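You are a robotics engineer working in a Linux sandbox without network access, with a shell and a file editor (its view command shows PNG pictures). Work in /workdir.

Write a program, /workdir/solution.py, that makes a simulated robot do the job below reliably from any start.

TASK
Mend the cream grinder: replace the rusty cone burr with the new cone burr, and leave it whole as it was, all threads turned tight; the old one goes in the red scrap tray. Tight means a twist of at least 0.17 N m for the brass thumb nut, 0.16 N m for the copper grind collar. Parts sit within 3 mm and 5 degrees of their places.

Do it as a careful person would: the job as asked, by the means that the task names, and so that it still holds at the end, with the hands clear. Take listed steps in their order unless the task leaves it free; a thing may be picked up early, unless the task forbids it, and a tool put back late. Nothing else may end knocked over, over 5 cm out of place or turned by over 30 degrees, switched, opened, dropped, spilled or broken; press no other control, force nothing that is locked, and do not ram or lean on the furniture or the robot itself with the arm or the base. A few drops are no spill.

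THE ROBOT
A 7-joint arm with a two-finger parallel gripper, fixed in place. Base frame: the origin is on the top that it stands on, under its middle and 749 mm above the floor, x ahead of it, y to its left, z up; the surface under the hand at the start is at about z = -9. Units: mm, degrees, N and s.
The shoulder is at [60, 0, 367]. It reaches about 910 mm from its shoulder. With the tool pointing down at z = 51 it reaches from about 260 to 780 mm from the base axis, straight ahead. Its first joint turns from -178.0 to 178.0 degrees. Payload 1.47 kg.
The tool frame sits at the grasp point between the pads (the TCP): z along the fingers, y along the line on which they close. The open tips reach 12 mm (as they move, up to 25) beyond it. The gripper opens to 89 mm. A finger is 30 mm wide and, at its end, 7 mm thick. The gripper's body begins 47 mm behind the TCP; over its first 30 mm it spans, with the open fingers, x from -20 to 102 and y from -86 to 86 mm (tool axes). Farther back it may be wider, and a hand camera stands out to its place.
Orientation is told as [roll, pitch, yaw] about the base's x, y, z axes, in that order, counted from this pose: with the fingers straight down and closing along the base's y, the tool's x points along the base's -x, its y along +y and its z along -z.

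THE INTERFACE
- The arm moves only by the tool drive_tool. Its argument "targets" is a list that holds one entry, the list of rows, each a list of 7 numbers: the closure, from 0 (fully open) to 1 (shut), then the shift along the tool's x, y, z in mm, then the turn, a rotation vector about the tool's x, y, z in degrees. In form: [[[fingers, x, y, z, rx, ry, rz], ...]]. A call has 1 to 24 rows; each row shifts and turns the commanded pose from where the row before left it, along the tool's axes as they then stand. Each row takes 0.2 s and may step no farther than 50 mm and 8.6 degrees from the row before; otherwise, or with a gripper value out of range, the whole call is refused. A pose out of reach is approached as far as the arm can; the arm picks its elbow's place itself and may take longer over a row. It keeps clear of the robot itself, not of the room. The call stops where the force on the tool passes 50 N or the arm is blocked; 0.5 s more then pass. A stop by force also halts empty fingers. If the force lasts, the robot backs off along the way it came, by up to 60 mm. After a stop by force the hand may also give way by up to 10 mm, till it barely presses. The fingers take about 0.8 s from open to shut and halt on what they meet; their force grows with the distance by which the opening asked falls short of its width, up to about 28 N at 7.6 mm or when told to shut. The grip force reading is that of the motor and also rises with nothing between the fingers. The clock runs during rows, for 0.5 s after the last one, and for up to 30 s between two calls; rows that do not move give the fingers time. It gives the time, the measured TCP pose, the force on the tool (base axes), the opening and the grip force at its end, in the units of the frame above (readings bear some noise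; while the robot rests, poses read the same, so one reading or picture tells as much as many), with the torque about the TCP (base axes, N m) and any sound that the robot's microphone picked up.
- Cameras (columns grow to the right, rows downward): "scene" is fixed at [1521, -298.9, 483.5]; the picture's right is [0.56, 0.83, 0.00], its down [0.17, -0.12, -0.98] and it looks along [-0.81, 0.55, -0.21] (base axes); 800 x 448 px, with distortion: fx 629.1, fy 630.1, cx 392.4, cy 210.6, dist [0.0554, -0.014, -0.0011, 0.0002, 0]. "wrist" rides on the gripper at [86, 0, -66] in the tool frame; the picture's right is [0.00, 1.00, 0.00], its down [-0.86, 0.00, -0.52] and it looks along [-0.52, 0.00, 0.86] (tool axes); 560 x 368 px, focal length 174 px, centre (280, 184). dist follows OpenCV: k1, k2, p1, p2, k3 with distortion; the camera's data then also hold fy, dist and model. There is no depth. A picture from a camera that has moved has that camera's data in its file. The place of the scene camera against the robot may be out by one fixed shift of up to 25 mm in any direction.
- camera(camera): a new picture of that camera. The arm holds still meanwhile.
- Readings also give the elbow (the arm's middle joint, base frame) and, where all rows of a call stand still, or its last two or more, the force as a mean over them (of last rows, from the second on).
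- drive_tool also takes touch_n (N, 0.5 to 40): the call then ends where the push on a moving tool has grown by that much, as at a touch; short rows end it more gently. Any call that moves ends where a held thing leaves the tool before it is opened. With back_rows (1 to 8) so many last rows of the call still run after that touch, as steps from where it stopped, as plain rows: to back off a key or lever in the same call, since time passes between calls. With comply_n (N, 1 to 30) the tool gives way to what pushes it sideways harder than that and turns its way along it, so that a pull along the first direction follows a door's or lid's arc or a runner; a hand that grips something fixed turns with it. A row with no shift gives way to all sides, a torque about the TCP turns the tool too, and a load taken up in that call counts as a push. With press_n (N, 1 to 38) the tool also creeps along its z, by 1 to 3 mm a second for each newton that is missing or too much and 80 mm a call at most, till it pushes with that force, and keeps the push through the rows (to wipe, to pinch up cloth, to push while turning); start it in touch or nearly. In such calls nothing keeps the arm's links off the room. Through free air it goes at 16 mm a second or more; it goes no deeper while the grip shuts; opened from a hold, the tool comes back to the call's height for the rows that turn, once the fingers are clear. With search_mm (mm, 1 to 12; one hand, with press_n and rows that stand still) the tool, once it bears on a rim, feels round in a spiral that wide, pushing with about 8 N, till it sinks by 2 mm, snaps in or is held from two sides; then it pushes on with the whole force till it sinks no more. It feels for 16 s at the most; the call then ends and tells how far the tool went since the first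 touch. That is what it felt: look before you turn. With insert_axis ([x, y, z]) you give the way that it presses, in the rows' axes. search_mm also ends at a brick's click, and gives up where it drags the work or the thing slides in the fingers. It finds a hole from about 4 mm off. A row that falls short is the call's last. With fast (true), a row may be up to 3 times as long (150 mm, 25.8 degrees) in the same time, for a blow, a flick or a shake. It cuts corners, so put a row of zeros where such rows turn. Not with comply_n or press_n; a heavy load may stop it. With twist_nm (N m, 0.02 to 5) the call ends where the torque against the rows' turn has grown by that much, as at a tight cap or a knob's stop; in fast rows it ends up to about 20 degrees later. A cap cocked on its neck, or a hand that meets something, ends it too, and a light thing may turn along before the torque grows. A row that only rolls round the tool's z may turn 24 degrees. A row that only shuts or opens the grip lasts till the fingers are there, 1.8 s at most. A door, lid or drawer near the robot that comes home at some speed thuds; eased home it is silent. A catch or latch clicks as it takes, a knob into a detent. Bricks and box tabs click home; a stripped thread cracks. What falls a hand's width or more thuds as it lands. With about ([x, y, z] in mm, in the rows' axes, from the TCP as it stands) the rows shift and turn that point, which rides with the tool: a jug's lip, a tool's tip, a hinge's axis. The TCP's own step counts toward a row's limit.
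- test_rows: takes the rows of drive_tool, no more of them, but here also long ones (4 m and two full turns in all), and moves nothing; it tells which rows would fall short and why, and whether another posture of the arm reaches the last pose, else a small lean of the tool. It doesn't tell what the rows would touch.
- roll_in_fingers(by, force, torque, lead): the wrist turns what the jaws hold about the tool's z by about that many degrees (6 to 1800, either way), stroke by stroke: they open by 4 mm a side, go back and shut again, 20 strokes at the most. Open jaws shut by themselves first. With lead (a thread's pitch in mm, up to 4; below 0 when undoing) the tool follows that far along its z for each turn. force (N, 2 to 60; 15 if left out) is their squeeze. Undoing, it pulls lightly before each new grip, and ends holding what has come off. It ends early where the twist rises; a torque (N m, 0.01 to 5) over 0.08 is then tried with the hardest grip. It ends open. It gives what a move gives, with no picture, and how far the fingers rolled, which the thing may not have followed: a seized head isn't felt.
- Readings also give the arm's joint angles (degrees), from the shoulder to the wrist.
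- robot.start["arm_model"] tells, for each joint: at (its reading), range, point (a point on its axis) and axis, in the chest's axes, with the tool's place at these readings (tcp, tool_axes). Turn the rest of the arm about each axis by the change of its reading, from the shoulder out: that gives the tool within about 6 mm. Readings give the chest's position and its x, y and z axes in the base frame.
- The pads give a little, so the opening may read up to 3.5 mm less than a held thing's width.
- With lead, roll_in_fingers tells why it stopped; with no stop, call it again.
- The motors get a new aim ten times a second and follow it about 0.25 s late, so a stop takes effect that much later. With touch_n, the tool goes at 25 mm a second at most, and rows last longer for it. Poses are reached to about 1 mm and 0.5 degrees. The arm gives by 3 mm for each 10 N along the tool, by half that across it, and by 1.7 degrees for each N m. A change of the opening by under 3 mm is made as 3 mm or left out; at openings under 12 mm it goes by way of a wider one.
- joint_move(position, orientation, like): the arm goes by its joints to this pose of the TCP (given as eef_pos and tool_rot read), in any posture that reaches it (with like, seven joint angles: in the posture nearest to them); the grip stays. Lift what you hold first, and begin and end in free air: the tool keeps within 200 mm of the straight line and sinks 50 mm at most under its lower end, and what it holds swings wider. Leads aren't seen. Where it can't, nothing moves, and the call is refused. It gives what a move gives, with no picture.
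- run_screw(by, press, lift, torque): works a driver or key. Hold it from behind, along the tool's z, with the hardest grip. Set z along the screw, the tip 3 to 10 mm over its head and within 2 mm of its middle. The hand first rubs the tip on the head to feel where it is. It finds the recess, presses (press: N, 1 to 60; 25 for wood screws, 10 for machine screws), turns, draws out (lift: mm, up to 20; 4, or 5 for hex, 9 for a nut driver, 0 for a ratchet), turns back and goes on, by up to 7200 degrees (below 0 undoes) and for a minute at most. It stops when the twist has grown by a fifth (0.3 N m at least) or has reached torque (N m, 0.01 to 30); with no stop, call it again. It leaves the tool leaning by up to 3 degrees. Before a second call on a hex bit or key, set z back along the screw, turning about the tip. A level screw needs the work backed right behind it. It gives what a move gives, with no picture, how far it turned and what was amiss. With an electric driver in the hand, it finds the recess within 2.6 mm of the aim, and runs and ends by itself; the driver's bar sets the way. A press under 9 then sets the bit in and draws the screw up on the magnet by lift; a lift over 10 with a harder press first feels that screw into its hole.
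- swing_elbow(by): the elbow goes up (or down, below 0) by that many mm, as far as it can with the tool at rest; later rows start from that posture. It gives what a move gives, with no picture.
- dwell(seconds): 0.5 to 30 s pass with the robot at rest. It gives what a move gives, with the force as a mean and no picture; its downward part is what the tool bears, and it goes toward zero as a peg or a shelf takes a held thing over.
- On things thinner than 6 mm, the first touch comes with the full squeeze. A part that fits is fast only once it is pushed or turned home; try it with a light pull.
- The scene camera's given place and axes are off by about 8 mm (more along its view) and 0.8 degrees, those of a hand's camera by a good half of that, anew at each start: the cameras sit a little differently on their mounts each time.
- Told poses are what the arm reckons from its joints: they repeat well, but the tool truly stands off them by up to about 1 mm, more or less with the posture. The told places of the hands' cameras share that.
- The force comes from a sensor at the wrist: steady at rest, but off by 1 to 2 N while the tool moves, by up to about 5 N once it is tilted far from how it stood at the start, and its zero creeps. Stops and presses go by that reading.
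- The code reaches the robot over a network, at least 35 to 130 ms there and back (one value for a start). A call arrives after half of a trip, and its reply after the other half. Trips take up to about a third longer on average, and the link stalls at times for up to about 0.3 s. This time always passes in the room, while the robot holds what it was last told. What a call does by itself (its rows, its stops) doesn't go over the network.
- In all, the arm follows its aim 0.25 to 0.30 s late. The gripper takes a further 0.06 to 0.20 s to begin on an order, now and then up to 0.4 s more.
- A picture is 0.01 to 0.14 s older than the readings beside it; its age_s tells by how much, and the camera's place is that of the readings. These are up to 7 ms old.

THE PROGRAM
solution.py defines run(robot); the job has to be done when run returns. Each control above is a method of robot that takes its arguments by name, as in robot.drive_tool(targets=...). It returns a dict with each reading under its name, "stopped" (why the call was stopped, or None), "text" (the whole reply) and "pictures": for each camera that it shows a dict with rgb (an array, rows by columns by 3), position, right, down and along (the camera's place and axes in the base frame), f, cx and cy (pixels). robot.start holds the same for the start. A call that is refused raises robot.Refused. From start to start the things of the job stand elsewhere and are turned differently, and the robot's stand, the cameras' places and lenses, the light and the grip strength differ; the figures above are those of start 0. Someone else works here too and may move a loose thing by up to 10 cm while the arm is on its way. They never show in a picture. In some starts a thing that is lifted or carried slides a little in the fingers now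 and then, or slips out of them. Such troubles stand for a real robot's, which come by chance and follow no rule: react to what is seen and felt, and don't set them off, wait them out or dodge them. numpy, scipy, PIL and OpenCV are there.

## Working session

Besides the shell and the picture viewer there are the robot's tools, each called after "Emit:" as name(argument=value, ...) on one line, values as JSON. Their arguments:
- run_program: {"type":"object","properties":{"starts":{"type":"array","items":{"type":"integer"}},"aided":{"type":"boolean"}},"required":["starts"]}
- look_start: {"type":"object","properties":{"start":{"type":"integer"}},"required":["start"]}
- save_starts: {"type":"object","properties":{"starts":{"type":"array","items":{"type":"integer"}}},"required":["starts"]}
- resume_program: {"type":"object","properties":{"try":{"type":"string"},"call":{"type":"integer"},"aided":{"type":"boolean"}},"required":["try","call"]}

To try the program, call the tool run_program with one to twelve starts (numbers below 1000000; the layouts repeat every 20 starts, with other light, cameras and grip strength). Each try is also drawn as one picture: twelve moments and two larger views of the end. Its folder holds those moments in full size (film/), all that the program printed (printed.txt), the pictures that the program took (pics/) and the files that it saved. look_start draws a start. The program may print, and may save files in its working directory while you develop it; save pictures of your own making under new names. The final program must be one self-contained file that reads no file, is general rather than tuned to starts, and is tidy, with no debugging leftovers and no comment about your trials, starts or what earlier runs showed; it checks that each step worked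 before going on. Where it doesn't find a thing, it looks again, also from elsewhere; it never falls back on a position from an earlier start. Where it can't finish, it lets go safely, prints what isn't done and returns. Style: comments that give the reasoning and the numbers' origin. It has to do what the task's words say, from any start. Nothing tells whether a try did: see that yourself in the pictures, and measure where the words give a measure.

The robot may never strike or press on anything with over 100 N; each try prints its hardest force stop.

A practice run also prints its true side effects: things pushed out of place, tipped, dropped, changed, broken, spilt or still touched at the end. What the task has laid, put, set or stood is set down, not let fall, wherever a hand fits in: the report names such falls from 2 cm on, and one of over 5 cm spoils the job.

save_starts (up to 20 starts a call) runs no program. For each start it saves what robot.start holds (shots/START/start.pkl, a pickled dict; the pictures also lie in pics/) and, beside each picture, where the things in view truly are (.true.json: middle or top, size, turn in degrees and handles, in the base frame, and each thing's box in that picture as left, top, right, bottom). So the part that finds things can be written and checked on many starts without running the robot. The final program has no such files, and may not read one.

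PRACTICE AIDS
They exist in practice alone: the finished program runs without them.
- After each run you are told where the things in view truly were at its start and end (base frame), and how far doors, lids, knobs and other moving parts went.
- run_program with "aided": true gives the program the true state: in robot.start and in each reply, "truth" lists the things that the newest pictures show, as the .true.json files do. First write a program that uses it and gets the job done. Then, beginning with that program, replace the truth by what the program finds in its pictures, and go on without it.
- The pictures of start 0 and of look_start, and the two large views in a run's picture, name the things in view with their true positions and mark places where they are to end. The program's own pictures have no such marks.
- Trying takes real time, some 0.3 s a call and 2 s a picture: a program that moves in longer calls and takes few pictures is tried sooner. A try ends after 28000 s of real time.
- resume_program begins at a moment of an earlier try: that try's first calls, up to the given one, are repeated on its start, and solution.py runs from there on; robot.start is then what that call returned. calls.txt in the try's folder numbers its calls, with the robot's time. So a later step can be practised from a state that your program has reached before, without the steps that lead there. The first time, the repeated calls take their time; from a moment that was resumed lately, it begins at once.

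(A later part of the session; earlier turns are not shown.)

View /workdir/runs/076_start128/film.png

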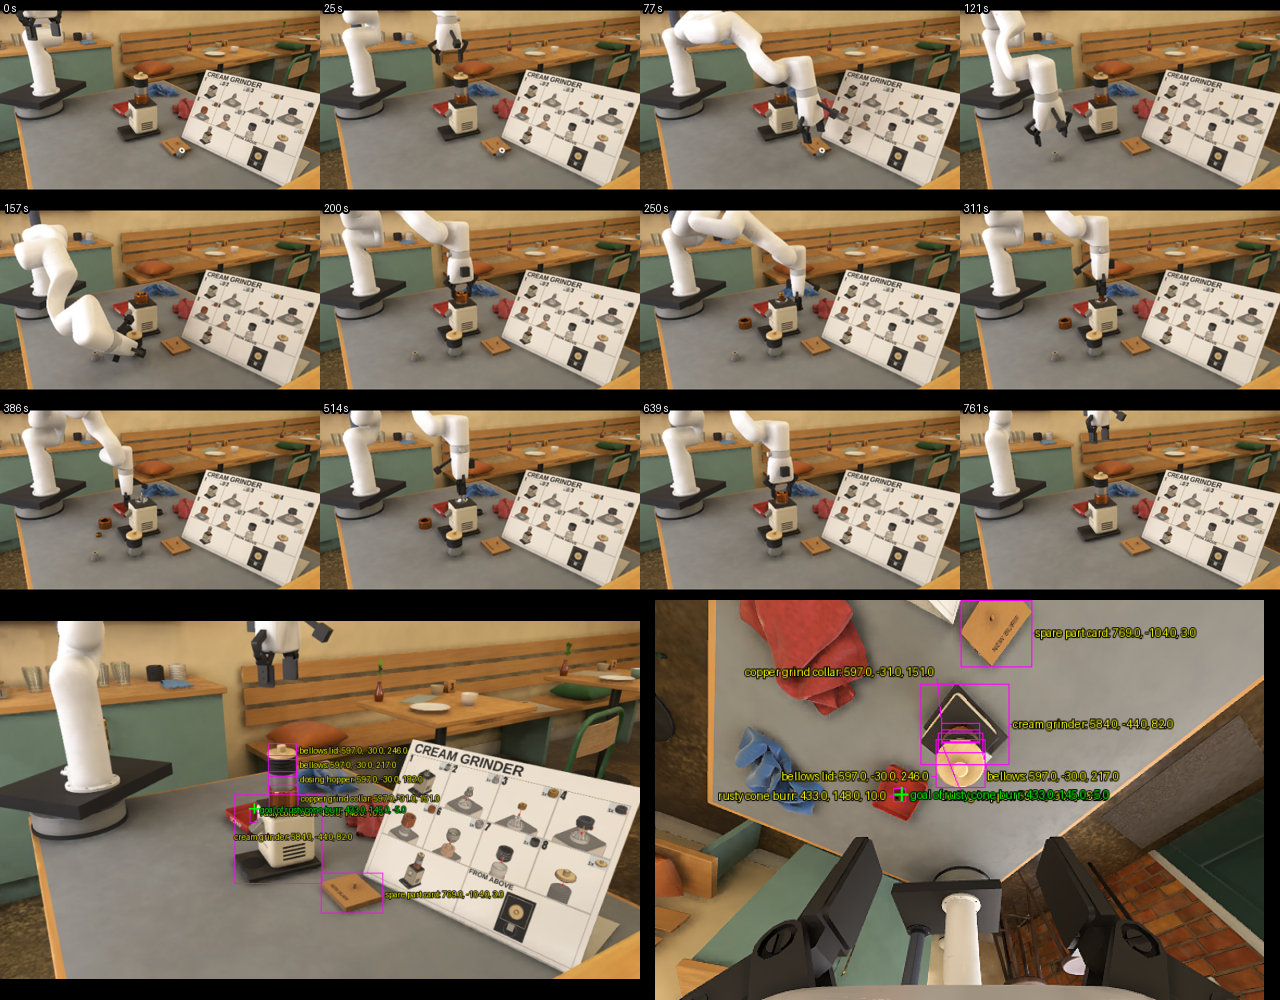

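```bash
cd /workdir; sed -n 60,620p solution.py
```

```text
    return float(np.degrees(np.arctan2(v[1], v[0])))


def angle_between(a, b):
    return float(np.degrees(np.arccos(np.clip(unit(a) @ unit(b), -1, 1))))


def swing(a, b):
    """Rotation vector of the shortest turn from direction a to direction b."""
    return unit(np.cross(a, b)) * angle_between(a, b)


def at_height(p, z):
    return np.array([p[0], p[1], z], float)


def level_distance(a, b):
    return np.linalg.norm(np.asarray(a)[..., :2] - np.asarray(b)[..., :2], axis=-1)


def lattice(*axes):
    """All combinations of the given coordinates, one to a row."""
    return np.stack(np.meshgrid(*axes, indexing="ij"), -1).reshape(-1, len(axes)).astype(float)


# ---------------------------------------------------------------- the arm

FINGERS_DOWN = np.diag([-1.0, 1.0, -1.0])
SHOULDER = np.array([60.0, 0.0, 367.0])
MAST_SIDE = 100.0  # some 8 degrees further round to the left, the upper arm meets the robot's mast
CAMERA = np.array([86.0, 0.0, -66.0])  # in the tool's frame
FULL_OPENING = 89.0
MAX_ROWS = 24
ROW_SHIFT, ROW_TURN, ROW_ROLL = 45.0, 8.4, 23.5  # just inside drive_tool's limits


def tip_reach(opening):
    """How far the tips stand beyond the TCP: the fingers swing forward as they shut."""
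    return float(np.interp(opening, [0, 20, 36, 58, 75, 89], [24.3, 25.3, 24.5, 21.6, 17.5, 12.2]))


def azimuth(p):
    return bearing(p - SHOULDER)


def hand(heading, lean=(0, 0, 0)):
    """Tool axes: fingers down with the camera on the side `heading`, then leant over."""
    return rot(lean) @ rot(UP * (heading + 180)) @ FINGERS_DOWN


def heading_and_lean(axes):
    lean = swing(-UP, axes[:, 2])
    return bearing(rot(-lean) @ axes[:, 0]), lean


def outward_lean(p, angle):
    """The lean that points the fingers away from the robot, which lengthens its reach."""
    return np.cross(compass(azimuth(p)), UP) * angle


@cache
def hand_points(opening):
    """Points on the hull of fingers, body, camera and flange, in the tool's frame."""
    tip, half = tip_reach(opening), opening / 2
    points = []
    for back, thick in ((0, 7), (11, 7), (13, 14), (28, 14), (44, 15), (56, 26), (70, 42), (95, 42)):
        across = [side * (half + t) for side in (-1, 1) for t in (0, thick / 2, thick)]
        points.append(lattice(np.linspace(-15, 15, 5), across, [tip - back]))
    for z, depth, width in ((-47, 20, 52), (-77, 22, 58), (-105, 34, 55), (-130, 38, 45)):
        points.append(lattice([-depth, 0, depth], np.linspace(-width, width, 7), [z]))
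    points.append(lattice([68, 86, 104], [-18, 0, 18], [-46, -66, -88]))  # the camera,
    points.append(lattice([-61, -45], [-20, 0, 20], [-82, -122]))         # and the box on the other side
    points += [45 * compass(np.arange(0, 360, 30)) + UP * z for z in (-155, -190, -225, -260)]
    return np.vstack(points)


class Kinematics:
    """The arm's chain, to foresee its reach and where its links will be."""

    def __init__(self, model, chest):
        self.zero = np.array(model["at"])
        self.low, self.high = np.array(model["range"]).T
        self.points = np.array(model["point"]) + chest
        self.axes = np.array(model["axis"])
        self.tcp = np.array(model["tcp"]) + chest
        self.tool = np.array(model["tool_axes"]).T

    def forward(self, q):
        turn, shift = np.eye(3), np.zeros(3)
        points, axes = [], []
        for point, axis, change in zip(self.points, self.axes, q - self.zero):
            points.append(turn @ point + shift)
            axes.append(turn @ axis)
            turn = turn @ rot(axis * change)
            shift = points[-1] - turn @ point
        return turn @ self.tcp + shift, turn @ self.tool, np.array(points), np.array(axes)

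    def solve(self, p, axes, q):
        """Joint angles near q that reach the pose with a little to spare, or None."""
        spare = np.array([3, 3, 3, 3, 3, 3, 4.0])
        # The elbow is straight at about 23 degrees, and is not to come near that.
        low = np.maximum(self.low + spare, [-999, -999, -999, 33, -999, -999, -999])
        for _ in range(30):
            now, now_axes, points, joint_axes = self.forward(q)
            error = np.r_[(p - now) / 300, np.radians(rotvec(axes @ now_axes.T))]
            if np.linalg.norm(error) < 0.006:
                return q
            jacobian = np.vstack([np.cross(joint_axes, now - points).T / 300, joint_axes.T])
            step = jacobian.T @ np.linalg.solve(jacobian @ jacobian.T + 1e-3 * np.eye(6), error)
            step = np.degrees(step) / max(1, np.abs(step).max() / 0.5)
            q = np.clip(q + step, low, self.high - spare)
        return None

    def elbow_up(self, p, axes):
        """The plain posture for a pose: elbow up, in the plane through shoulder and wrist."""
        toward = azimuth(p - 250 * axes[:, 2])
        roll = np.clip(wrap(toward - heading_and_lean(axes)[0]), -165, 165)
        return self.solve(p, axes, np.array([toward, 25, 0, 105, 0, 60, roll], float))

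    def link_points(self, q):
        """Points along the middle of the upper arm and of the forearm, which widens toward the wrist."""
        joints, axes = self.forward(q)[2:]
        forearm = [np.linspace(joints[3], joints[5] + aside * axes[5], 12) for aside in (-60, 0, 60)]
        return np.vstack([np.linspace(joints[1], joints[3], 5)[3:], *forearm])


class Arm:
    """Moves given as poses in the base frame, on top of drive_tool's relative rows."""

    def __init__(self, robot):
        self.robot = robot
        self.thud = False  # whether something has been heard to fall
        self.read(robot.start)
        self.chain = Kinematics(robot.start["arm_model"], robot.start["chest position"])
        self.aim, self.aim_axes = self.p, self.axes  # the commanded pose
        self.closure = float(np.clip(1 - self.opening / FULL_OPENING, 0, 1))

    def read(self, reply):
        self.p = np.array(reply["eef_pos"], float)
        self.axes = Rotation.from_euler("xyz", reply["tool_rot"], degrees=True).as_matrix() @ FINGERS_DOWN
        self.q = np.array(reply["joint angles"], float)
        self.force = np.array(reply.get("mean force", reply["ft_force"]), float)
        self.twist = reply["torque"][2]
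        self.opening = reply["opening"]
        self.squeeze = reply["gripper_force"]
        text = reply.get("text", "")
        self.stopped = reply["stopped"] or ("out of reach" if "out of reach" in text else "")
        self.thud |= "thud" in text

    def order(self, control, **arguments):
        try:
            self.read(control(**arguments))
        except self.robot.Refused as refusal:
            raise Trouble(f"a move was refused ({refusal})") from refusal

    def drive(self, steps, **guards):
        """Run steps (shift, turn) in the tool's axes. True if they ran to their end."""
        for first in range(0, len(steps), MAX_ROWS):
            batch = np.array(steps[first:first + MAX_ROWS], float)
            rows = [[self.closure, *step] for step in batch.tolist()]
            self.order(self.robot.drive_tool, targets=[rows], **guards)
            self.follow_aim(batch)
            if self.stopped:
                return False
        return True

    def follow_aim(self, steps):
        """Keep track of the commanded pose, from which the next rows will start."""
        halted = re.search(r"row (\d+)", self.stopped)
        last = int(halted.group(1)) if halted else None
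        for number, step in enumerate(steps[:last], 1):
            shift, share = self.aim_axes @ step[:3], 1.0
            if number == last:
                share = (self.p - self.aim) @ shift / max(shift @ shift, 1e-6)
            self.aim = self.aim + share * shift
            self.aim_axes = self.aim_axes @ rot(np.clip(share, 0, 1) * step[3:])
        reset = self.stopped and "row's line" not in self.stopped
        if reset or np.linalg.norm(self.aim - self.p) > 10:
            self.aim, self.aim_axes = self.p, self.axes

    def is_at(self, p, axes):
        return np.linalg.norm(self.p - p) < 4 and np.linalg.norm(rotvec(self.axes @ axes.T)) < 2.5

    def settle(self):
        """In free air the tool is at its aim, give or take half a millimetre of scatter."""
        gap = self.p - self.aim
        self.aim = self.aim + gap * (1.0 if np.linalg.norm(gap) > 1.6 else 0.35)
        gap = rotvec(self.axes @ self.aim_axes.T)
        self.aim_axes = rot(gap * (1.0 if np.linalg.norm(gap) > 0.9 else 0.25)) @ self.aim_axes

    def through(self, poses, pace=ROW_SHIFT, rest=0, **guards):
        """Go straight from pose to pose, `pace` mm a row, then stand for `rest` rows."""
        steps, p, axes = [], self.aim, self.aim_axes
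        for goal, goal_axes in poses:
            shift, turn = goal - p, rotvec(axes.T @ goal_axes)
            count = int(max(np.linalg.norm(shift) / pace, np.linalg.norm(turn) / ROW_TURN)) + 1
            for _ in range(count):
                steps.append(np.r_[axes.T @ shift, turn] / count)
                axes = axes @ rot(turn / count)
            p = goal
        return self.drive(steps + [np.zeros(6)] * rest, **guards)

    def can_follow(self, poses):
        """Ask the robot whether its joints, as they now stand, allow a way through these poses."""
        poses = [(self.aim, self.aim_axes), *poses[::-(len(poses) // MAX_ROWS + 1)][::-1]]
        rows = [np.r_[self.closure, (goal - p) @ axes, rotvec(axes.T @ goal_axes)].tolist()
                for (p, axes), (goal, goal_axes) in zip(poses, poses[1:])]
        try:
            return not self.robot.test_rows(targets=[rows])["text"].startswith("would fall short")
        except self.robot.Refused:
            return False

    def move(self, p, axes=None, **options):
        return self.through([(p, self.aim_axes if axes is None else axes)], **options)

    def roll(self, angle, pitch=0.0, sink=0.0, pace=ROW_ROLL, rest=0, **guards):
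        """Turn about the tool's z (clockwise from above is positive), following a thread of this pitch."""
        count = int(abs(angle) / pace) + 1
        step = np.array([0, 0, pitch / 360, 0, 0, 1]) * angle / count
        first = [np.array([0, 0, sink, 0, 0, 0])] if sink else []
        return self.drive(first + [step] * count + [np.zeros(6)] * rest, **guards)

    @property
    def heading(self):
        return heading_and_lean(self.aim_axes)[0]

    @property
    def wound(self):
        """How far the hand is rolled clockwise from the middle of the last joint's range."""
        return wrap(azimuth(self.aim) - self.heading - self.q[6]) + self.q[6]

    def set_opening(self, opening):
        """Have the fingers go to this opening during the next move."""
        self.closure = float(np.clip(1 - opening / FULL_OPENING, 0, 1))

    def fingers(self, opening):
        self.set_opening(opening)
        return self.drive([np.zeros(6)] * 4)  # the extra rows allow for a gripper that starts late

    def raise_elbow(self):
        """Bring the elbow as high as it will go, with the tool at rest. True if nothing stopped it."""
        self.order(self.robot.swing_elbow, by=400)
        return not self.stopped

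    def swing_to(self, p, axes):
        """Go by the joints into the plain posture. The tool sags on the way: use it high up."""
        posture = self.chain.elbow_up(p, axes)
        if posture is None:
            raise Trouble("a pose is out of the arm's reach")
        angles = Rotation.from_matrix(axes @ FINGERS_DOWN).as_euler("xyz", degrees=True)
        self.order(self.robot.joint_move, position=p.tolist(), orientation=angles.tolist(), like=posture.tolist())
        self.aim, self.aim_axes = p, axes
        self.settle()


class HeightMap:
    """The top of whatever stands on the table, on a grid about the robot."""

    CELL, HALF = 4.0, 1200.0

    def __init__(self, table):
        ticks = np.arange(-self.HALF, self.HALF, self.CELL)
        self.x, self.y = np.meshgrid(ticks, ticks)
        self.top = np.full(self.x.shape, table, np.float32)

    def local(self, centre, yaw):
        """The cells' coordinates in a frame at `centre`, turned by `yaw`."""
        (c, s, _), dx, dy = compass(yaw), self.x - centre[0], self.y - centre[1]
        return c * dx + s * dy, c * dy - s * dx

    def add(self, cells, top):
        self.top = np.where(cells, np.maximum(self.top, top), self.top).astype(np.float32)

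    def add_box(self, centre, yaw, size, top):
        u, v = self.local(centre, yaw)
        self.add((abs(u) < size[0] / 2) & (abs(v) < size[1] / 2), top)

    def add_post(self, centre, radius, top):
        self.add(np.hypot(self.x - centre[0], self.y - centre[1]) < radius, top)

    def widened(self, by):
        size = 2 * int(round(by / self.CELL)) + 1
        return cv2.dilate(self.top, cv2.getStructuringElement(cv2.MORPH_ELLIPSE, (size, size)))

    def lookup(self, grid, points):
        cells = np.rint((points[..., :2] + self.HALF) / self.CELL).astype(int).clip(0, len(grid) - 1)
        return grid[cells[..., 1], cells[..., 0]]


class Planner:
    """Checks poses and finds ways for the hand and the arm's links over a height map."""

    LINK_RADIUS = 52.0
    WRIST_BACK = 247.0  # from the TCP back to the wrist's middle

    def __init__(self, arm, heights, slack):
        self.arm, self.heights = arm, heights
        self.tight = heights.widened(slack)
        self.roomy = heights.widened(16)
        # On the table only the robot's column and mast are taller than this, and it avoids those by itself.
        self.for_links = np.minimum(heights.widened(40), 270)

    def headroom(self, grid, points):
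        return float((points[..., 2] - self.heights.lookup(grid, points)).min())

    def reaches(self, p, axes):
        wrist = p - self.WRIST_BACK * axes[:, 2] - SHOULDER
        if np.linalg.norm(wrist) < 260 or np.linalg.norm(wrist[:2]) < 225:  # the arm would fold onto itself
            return False
        q = self.arm.chain.elbow_up(p, axes)
        # With the elbow swung far aside, there is no telling which posture the robot itself would pick.
        return q is not None and abs(q[2]) < 50 and self.links_clear(q)

    def links_clear(self, q):
        return self.headroom(self.for_links, self.arm.chain.link_points(q)) > self.LINK_RADIUS

    def first_brush(self, poses):
        """The index of the first of these poses at which the wandering elbow brings a link near something, if any."""
        q = self.arm.q
        for index, (p, axes) in enumerate(poses):
            q = self.arm.chain.solve(p, axes, q)
            if q is None or not self.links_clear(q):
                return None if q is None else index
        return None

    def allows(self, p, axes, hull, margin=0.0):
        """Whether the arm can stand at this pose with `hull` (tool frame) clear of everything."""
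        clear = self.headroom(self.roomy if margin else self.tight, p + hull @ axes.T) >= margin
        return clear and self.reaches(p, axes)

    def within_reach(self, p, axes):
        """The point p, drawn in or pushed out as far as the wrist needs at that height."""
        wrist = p - self.WRIST_BACK * axes[:, 2] - SHOULDER
        out = np.hypot(wrist[0], wrist[1])
        # Upper arm and forearm span 640 mm; the wrist's own offset adds or takes the rest.
        farthest = np.sqrt(max(640.0 ** 2 - wrist[2] ** 2, 0)) + 50 * -axes[2, 2]
        return p + at_height(wrist, 0) / out * (np.clip(out, 270, farthest) - out)

    def arch(self, goal, goal_axes, height):
        """Poses up to `height`, round the shoulder to above the goal, and down to it."""
        start, start_axes = self.arm.aim, self.arm.aim_axes
        ends = []
        for p, axes in ((start, start_axes), (goal, goal_axes)):
            heading, lean = heading_and_lean(axes)
            top = self.within_reach(at_height(p, height), axes) if height > p[2] + 1 else p
            # The last joint cannot pass the side that faces the robot, so the
            # heading is counted from the outward direction and never wrapped.
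            toward = azimuth(top - self.WRIST_BACK * axes[:, 2])
            roll = wrap(heading - toward)
            if not ends:
                roll = wrap(roll + self.arm.q[6]) - self.arm.q[6]
            # The lean turns along with the heading, so that what is held at a slant stays upright.
            lean = rot(-UP * heading) @ lean
            ends.append(np.r_[azimuth(top), level_distance(top, SHOULDER), top[2], toward + roll, lean])
        change = ends[1] - ends[0]
        length = np.linalg.norm([np.radians(change[0]) * max(ends[0][1], ends[1][1]), *change[1:3]])
        count = int(max(length / ROW_SHIFT, 1.05 * np.linalg.norm(change[3:]) / ROW_TURN)) + 2
        poses = [(at_height(SHOULDER + s[1] * compass(s[0]), s[2]), hand(s[3], rot(UP * s[3]) @ s[4:]))
                 for s in np.linspace(*ends, count)]
        if np.linalg.norm(poses[0][0] - start) < 1:
            poses = poses[1:]
        if np.linalg.norm(poses[-1][0] - goal) > 1e-3:
            poses.append((goal, goal_axes))
        return poses

    def passable(self, poses, hull, berth):
        start, goal = self.arm.aim, poses[-1][0]
        p, checks = start, []
        for next_p, axes in poses:
            count = int(np.linalg.norm(next_p - p) / 20) + 2
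            checks += [(between, axes) for between in np.linspace(p, next_p, count)[1:]]
            p = next_p
        first, last = start + hull @ self.arm.aim_axes.T, goal + hull @ poses[-1][1].T
        # Near its ends and straight above them, a way may be as tight as the ends themselves are.
        least = min(0, self.headroom(self.tight, first), self.headroom(self.tight, last)) - 0.1
        for p, axes in checks:
            points = p + hull @ axes.T
            if any(abs(points - end).max() < 45 or level_distance(points, end).max() < 3 for end in (first, last)):
                if self.headroom(self.tight, points) < least:
                    return False
            elif self.headroom(self.roomy, points) < berth:
                return False
        return all(self.reaches(p, axes) for p, axes in checks[2::3])

    def route(self, goal, goal_axes, hull, berth=14.0):
        """The lowest way to a pose that passes `berth` above everything, or None."""
        lowest = min(self.arm.aim[2], goal[2])
        if level_distance(self.arm.aim, goal) > 100:
            # Low things may have been moved since they were seen, so long ways pass over them all.
            lowest = max(lowest, self.heights.top.min() + 52 - (hull @ goal_axes.T)[:, 2].min())
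        for height in np.arange(lowest, 480, 30):
            poses = self.arch(goal, goal_axes, height)
            if self.passable(poses, hull, berth):
                return poses
        return None


# ---------------------------------------------------------------- pictures and round shapes

def sample(image, pixels, method=cv2.INTER_LINEAR):
    """The image's values at any array of (column, row) places; zero outside it."""
    flat = pixels.reshape(-1, 2).astype(np.float32)
    padded = np.resize(flat, (len(flat) // 1024 + 1, 1024, 2))
    values = cv2.remap(image, padded, None, method).reshape(-1, *image.shape[2:])
    return values[:len(flat)].reshape(pixels.shape[:-1] + image.shape[2:])


class View:
    """A picture together with the place of its camera."""

    def __init__(self, picture, mount=np.zeros(6), arm=None):
        self.picture = picture
        self.rgb = np.asarray(picture["rgb"], np.float32)
        self.remount(mount)
        self.open = np.zeros(self.rgb.shape[:2], np.float32)  # 1 where the hand hides nothing
        self.open[2:-2, 2:-2] = 1
        if arm is not None:
            self.mask_hand(arm)
        smooth = cv2.GaussianBlur(self.rgb, (0, 0), 0.6)
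        self.dx = cv2.Scharr(smooth, cv2.CV_32F, 1, 0) / 32
        self.dy = cv2.Scharr(smooth, cv2.CV_32F, 0, 1) / 32
        xx, yy, xy = (self.dx ** 2).sum(-1), (self.dy ** 2).sum(-1), (self.dx * self.dy).sum(-1)
        # Most of a picture is plain, so a low quantile of the slopes is its grain.
        self.grain = float(np.sqrt(np.quantile(xx + yy, 0.3))) + 0.4
        # Edge directions as doubled angles, of length 1 wherever the edge is clear.
        # Contrast is left out on purpose: on shiny parts it changes with every view.
        # Only the crest of a slope counts, which leaves out soft shadows.
        slope = np.sqrt(xx + yy)
        crest = np.clip((slope / (cv2.GaussianBlur(slope, (0, 0), 2) + 0.01) - 0.95) / 0.35, 0, 1)
        self.directions = np.dstack([xx - yy, 2 * xy]) * (crest / (xx + yy + (3 * self.grain) ** 2))[..., None]

    def remount(self, mount):
        """Correct the told place by a shift and a turn in the camera's own axes."""
        told = np.column_stack([self.picture[key] for key in ("right", "down", "along")])
        self.eye = np.asarray(self.picture["position"], float) + told @ mount[:3]
        self.axes = told @ rot(mount[3:])

    def squashed(self, centre, direction, ratio):
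        """The same picture, with a camera that shows round things squeezed to this ratio."""
        squeeze = np.eye(3) + (ratio - 1) * np.outer(direction, direction)
        view = copy.copy(self)
        view.eye, view.axes = centre + np.linalg.solve(squeeze, self.eye - centre), squeeze @ self.axes
        return view

    def mask(self, points):
        """Leave out of account what lies behind the hull of these points."""
        points = points[(points - self.eye) @ self.axes[:, 2] > 10]
        if len(points):
            cv2.fillConvexPoly(self.open, cv2.convexHull(np.rint(self.project(points)).astype(np.int32)), 0)

    def drop_border(self, corners):
        """Forget the edges along a known border."""
        if ((corners - self.eye) @ self.axes[:, 2] > 10).all():
            cv2.polylines(self.directions, [np.rint(self.project(corners)).astype(np.int32)], True, (0, 0), 4)

    def drop_long_edges(self, length, near):
        """Forget straight edges longer than `length` mm (at the point `near`): no small part has them."""
        least = length * self.picture["f"] / np.linalg.norm(near - self.eye)
        lines = cv2.createLineSegmentDetector().detect(self.rgb[..., 0].astype(np.uint8))[0]
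        for start, end in np.rint(() if lines is None else lines).astype(int).reshape(-1, 2, 2):
            if np.linalg.norm(end - start) > least:
                cv2.line(self.directions, start.tolist(), end.tolist(), (0, 0), 3)

    def mask_hand(self, arm):
        tip, half = tip_reach(arm.opening), arm.opening / 2
        for side in (-1, 1):
            for front, back, inner, outer in ((0, 14, 0, 8), (11, 46, 0, 16), (44, 72, -1, 45)):
                box = lattice([-16, 16], side * (half + np.array([inner, outer])), [tip - front + 1, tip - back])
                self.mask(arm.p + box @ arm.axes.T)
        self.open[-45:] = 0  # the gripper's body

    def project(self, points):
        cam = self.picture
        local = (points - self.eye) @ self.axes
        depth = np.maximum(local[..., 2], 1e-3)
        x, y = np.clip(local[..., 0] / depth, -9, 9), np.clip(local[..., 1] / depth, -9, 9)
        if "dist" in cam:
            k1, k2, p1, p2, k3 = cam["dist"]
            r = np.minimum(x * x + y * y, 1.0)  # the polynomial folds back far outside the picture
            gain = 1 + k1 * r + k2 * r ** 2 + k3 * r ** 3
            x, y = (x * gain + 2 * p1 * x * y + p2 * (r + 2 * x * x),
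                    y * gain + 2 * p2 * x * y + p1 * (r + 2 * y * y))
        return np.stack([cam["cx"] + cam["f"] * x, cam["cy"] + cam.get("fy", cam["f"]) * y], -1) - 0.5

    def sees(self, points):
        return sample(self.open, self.project(points)) > 0.99

    def colours(self, points):
        return sample(self.rgb, self.project(points))

    def busyness(self, radius, near):
        """For each pixel, how full of edges a patch of that radius (mm, at the point `near`) is."""
        size = 0.6 * radius * self.picture["f"] / np.linalg.norm(near - self.eye)
        return cv2.GaussianBlur(np.linalg.norm(self.directions, axis=-1), (0, 0), size)

    def edge_places(self, points, tangents):
        """Pixels of edge points, and the normals of their edges in the picture."""
        pixels = self.project(points)
        along = unit(self.project(points + 0.1 * tangents) - pixels)
        return pixels, along[..., ::-1] * [1, -1]

    def follows(self, points, tangents):
        """For each edge point, how well the picture's edges run along it (-1 to 1)."""
        pixels, normals = self.edge_places(points, tangents)
        found, nx, ny = sample(self.directions * self.open[..., None], pixels), normals[..., 0], normals[..., 1]
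        return found[..., 0] * (nx * nx - ny * ny) + found[..., 1] * 2 * nx * ny

    def nearest_edges(self, pixels, normals, reach):
        """Where an edge of the right direction lies along each normal, and its weight."""
        steps = np.arange(-reach - 1, reach + 1.01, 0.25)
        places = pixels[:, None] + normals[:, None] * steps[:, None]
        dx, dy = sample(self.dx, places, cv2.INTER_CUBIC), sample(self.dy, places, cv2.INTER_CUBIC)
        nx, ny = normals[:, 0, None, None], normals[:, 1, None, None]
        across = np.linalg.norm(dx * nx + dy * ny, axis=-1)
        clear = np.maximum(across - 1.5 * np.linalg.norm(dy * nx - dx * ny, axis=-1), 0)
        peaks = (across == ndimage.maximum_filter1d(across, 5)) & (abs(steps) <= reach)
        merit = peaks * np.sqrt(clear) * np.exp(-(steps / reach) ** 2)
        index = np.arange(len(pixels)), merit.argmax(1)
        crest = np.maximum(across - 0.7 * across[index][:, None], 1e-6)
        crest *= abs(steps - steps[index[1], None]) <= 1
        offsets = (crest * steps).sum(1) / crest.sum(1)
        strength = (peaks * clear)[index] ** 2
        return pixels + normals * offsets[:, None], strength / (strength + (3 * self.grain) ** 2)


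@dataclass
class Pose:
    """Where a round part is: the middle of its foot and the direction of its axis."""
    foot: np.ndarray
    axis: np.ndarray

    @classmethod
    def upright(cls, foot):
        return cls(np.asarray(foot, float), UP)

    @property
    def tilt(self):
        return angle_between(self.axis, UP)

    def at(self, height):
        return self.foot + height * self.axis

    def frame(self):
        side = unit(np.cross(EY if abs(self.axis[1]) < 0.9 else EX, self.axis))
        return np.column_stack([side, np.cross(self.axis, side), self.axis])

    def seen_from(self, p, axes):
        return Pose((self.foot - p) @ axes, self.axis @ axes)

    def carried_by(self, p, axes):
        return Pose(p + axes @ self.foot, axes @ self.axis)


class Shape:
    """A solid of revolution: closed profiles of (radius, height), and the rims that show as edges."""

    CELL = 0.25

    def __init__(self, profiles, rims, fluted=False):
        self.fluted = fluted
        self.profiles = [np.array(profile, float) for profile in profiles]
```

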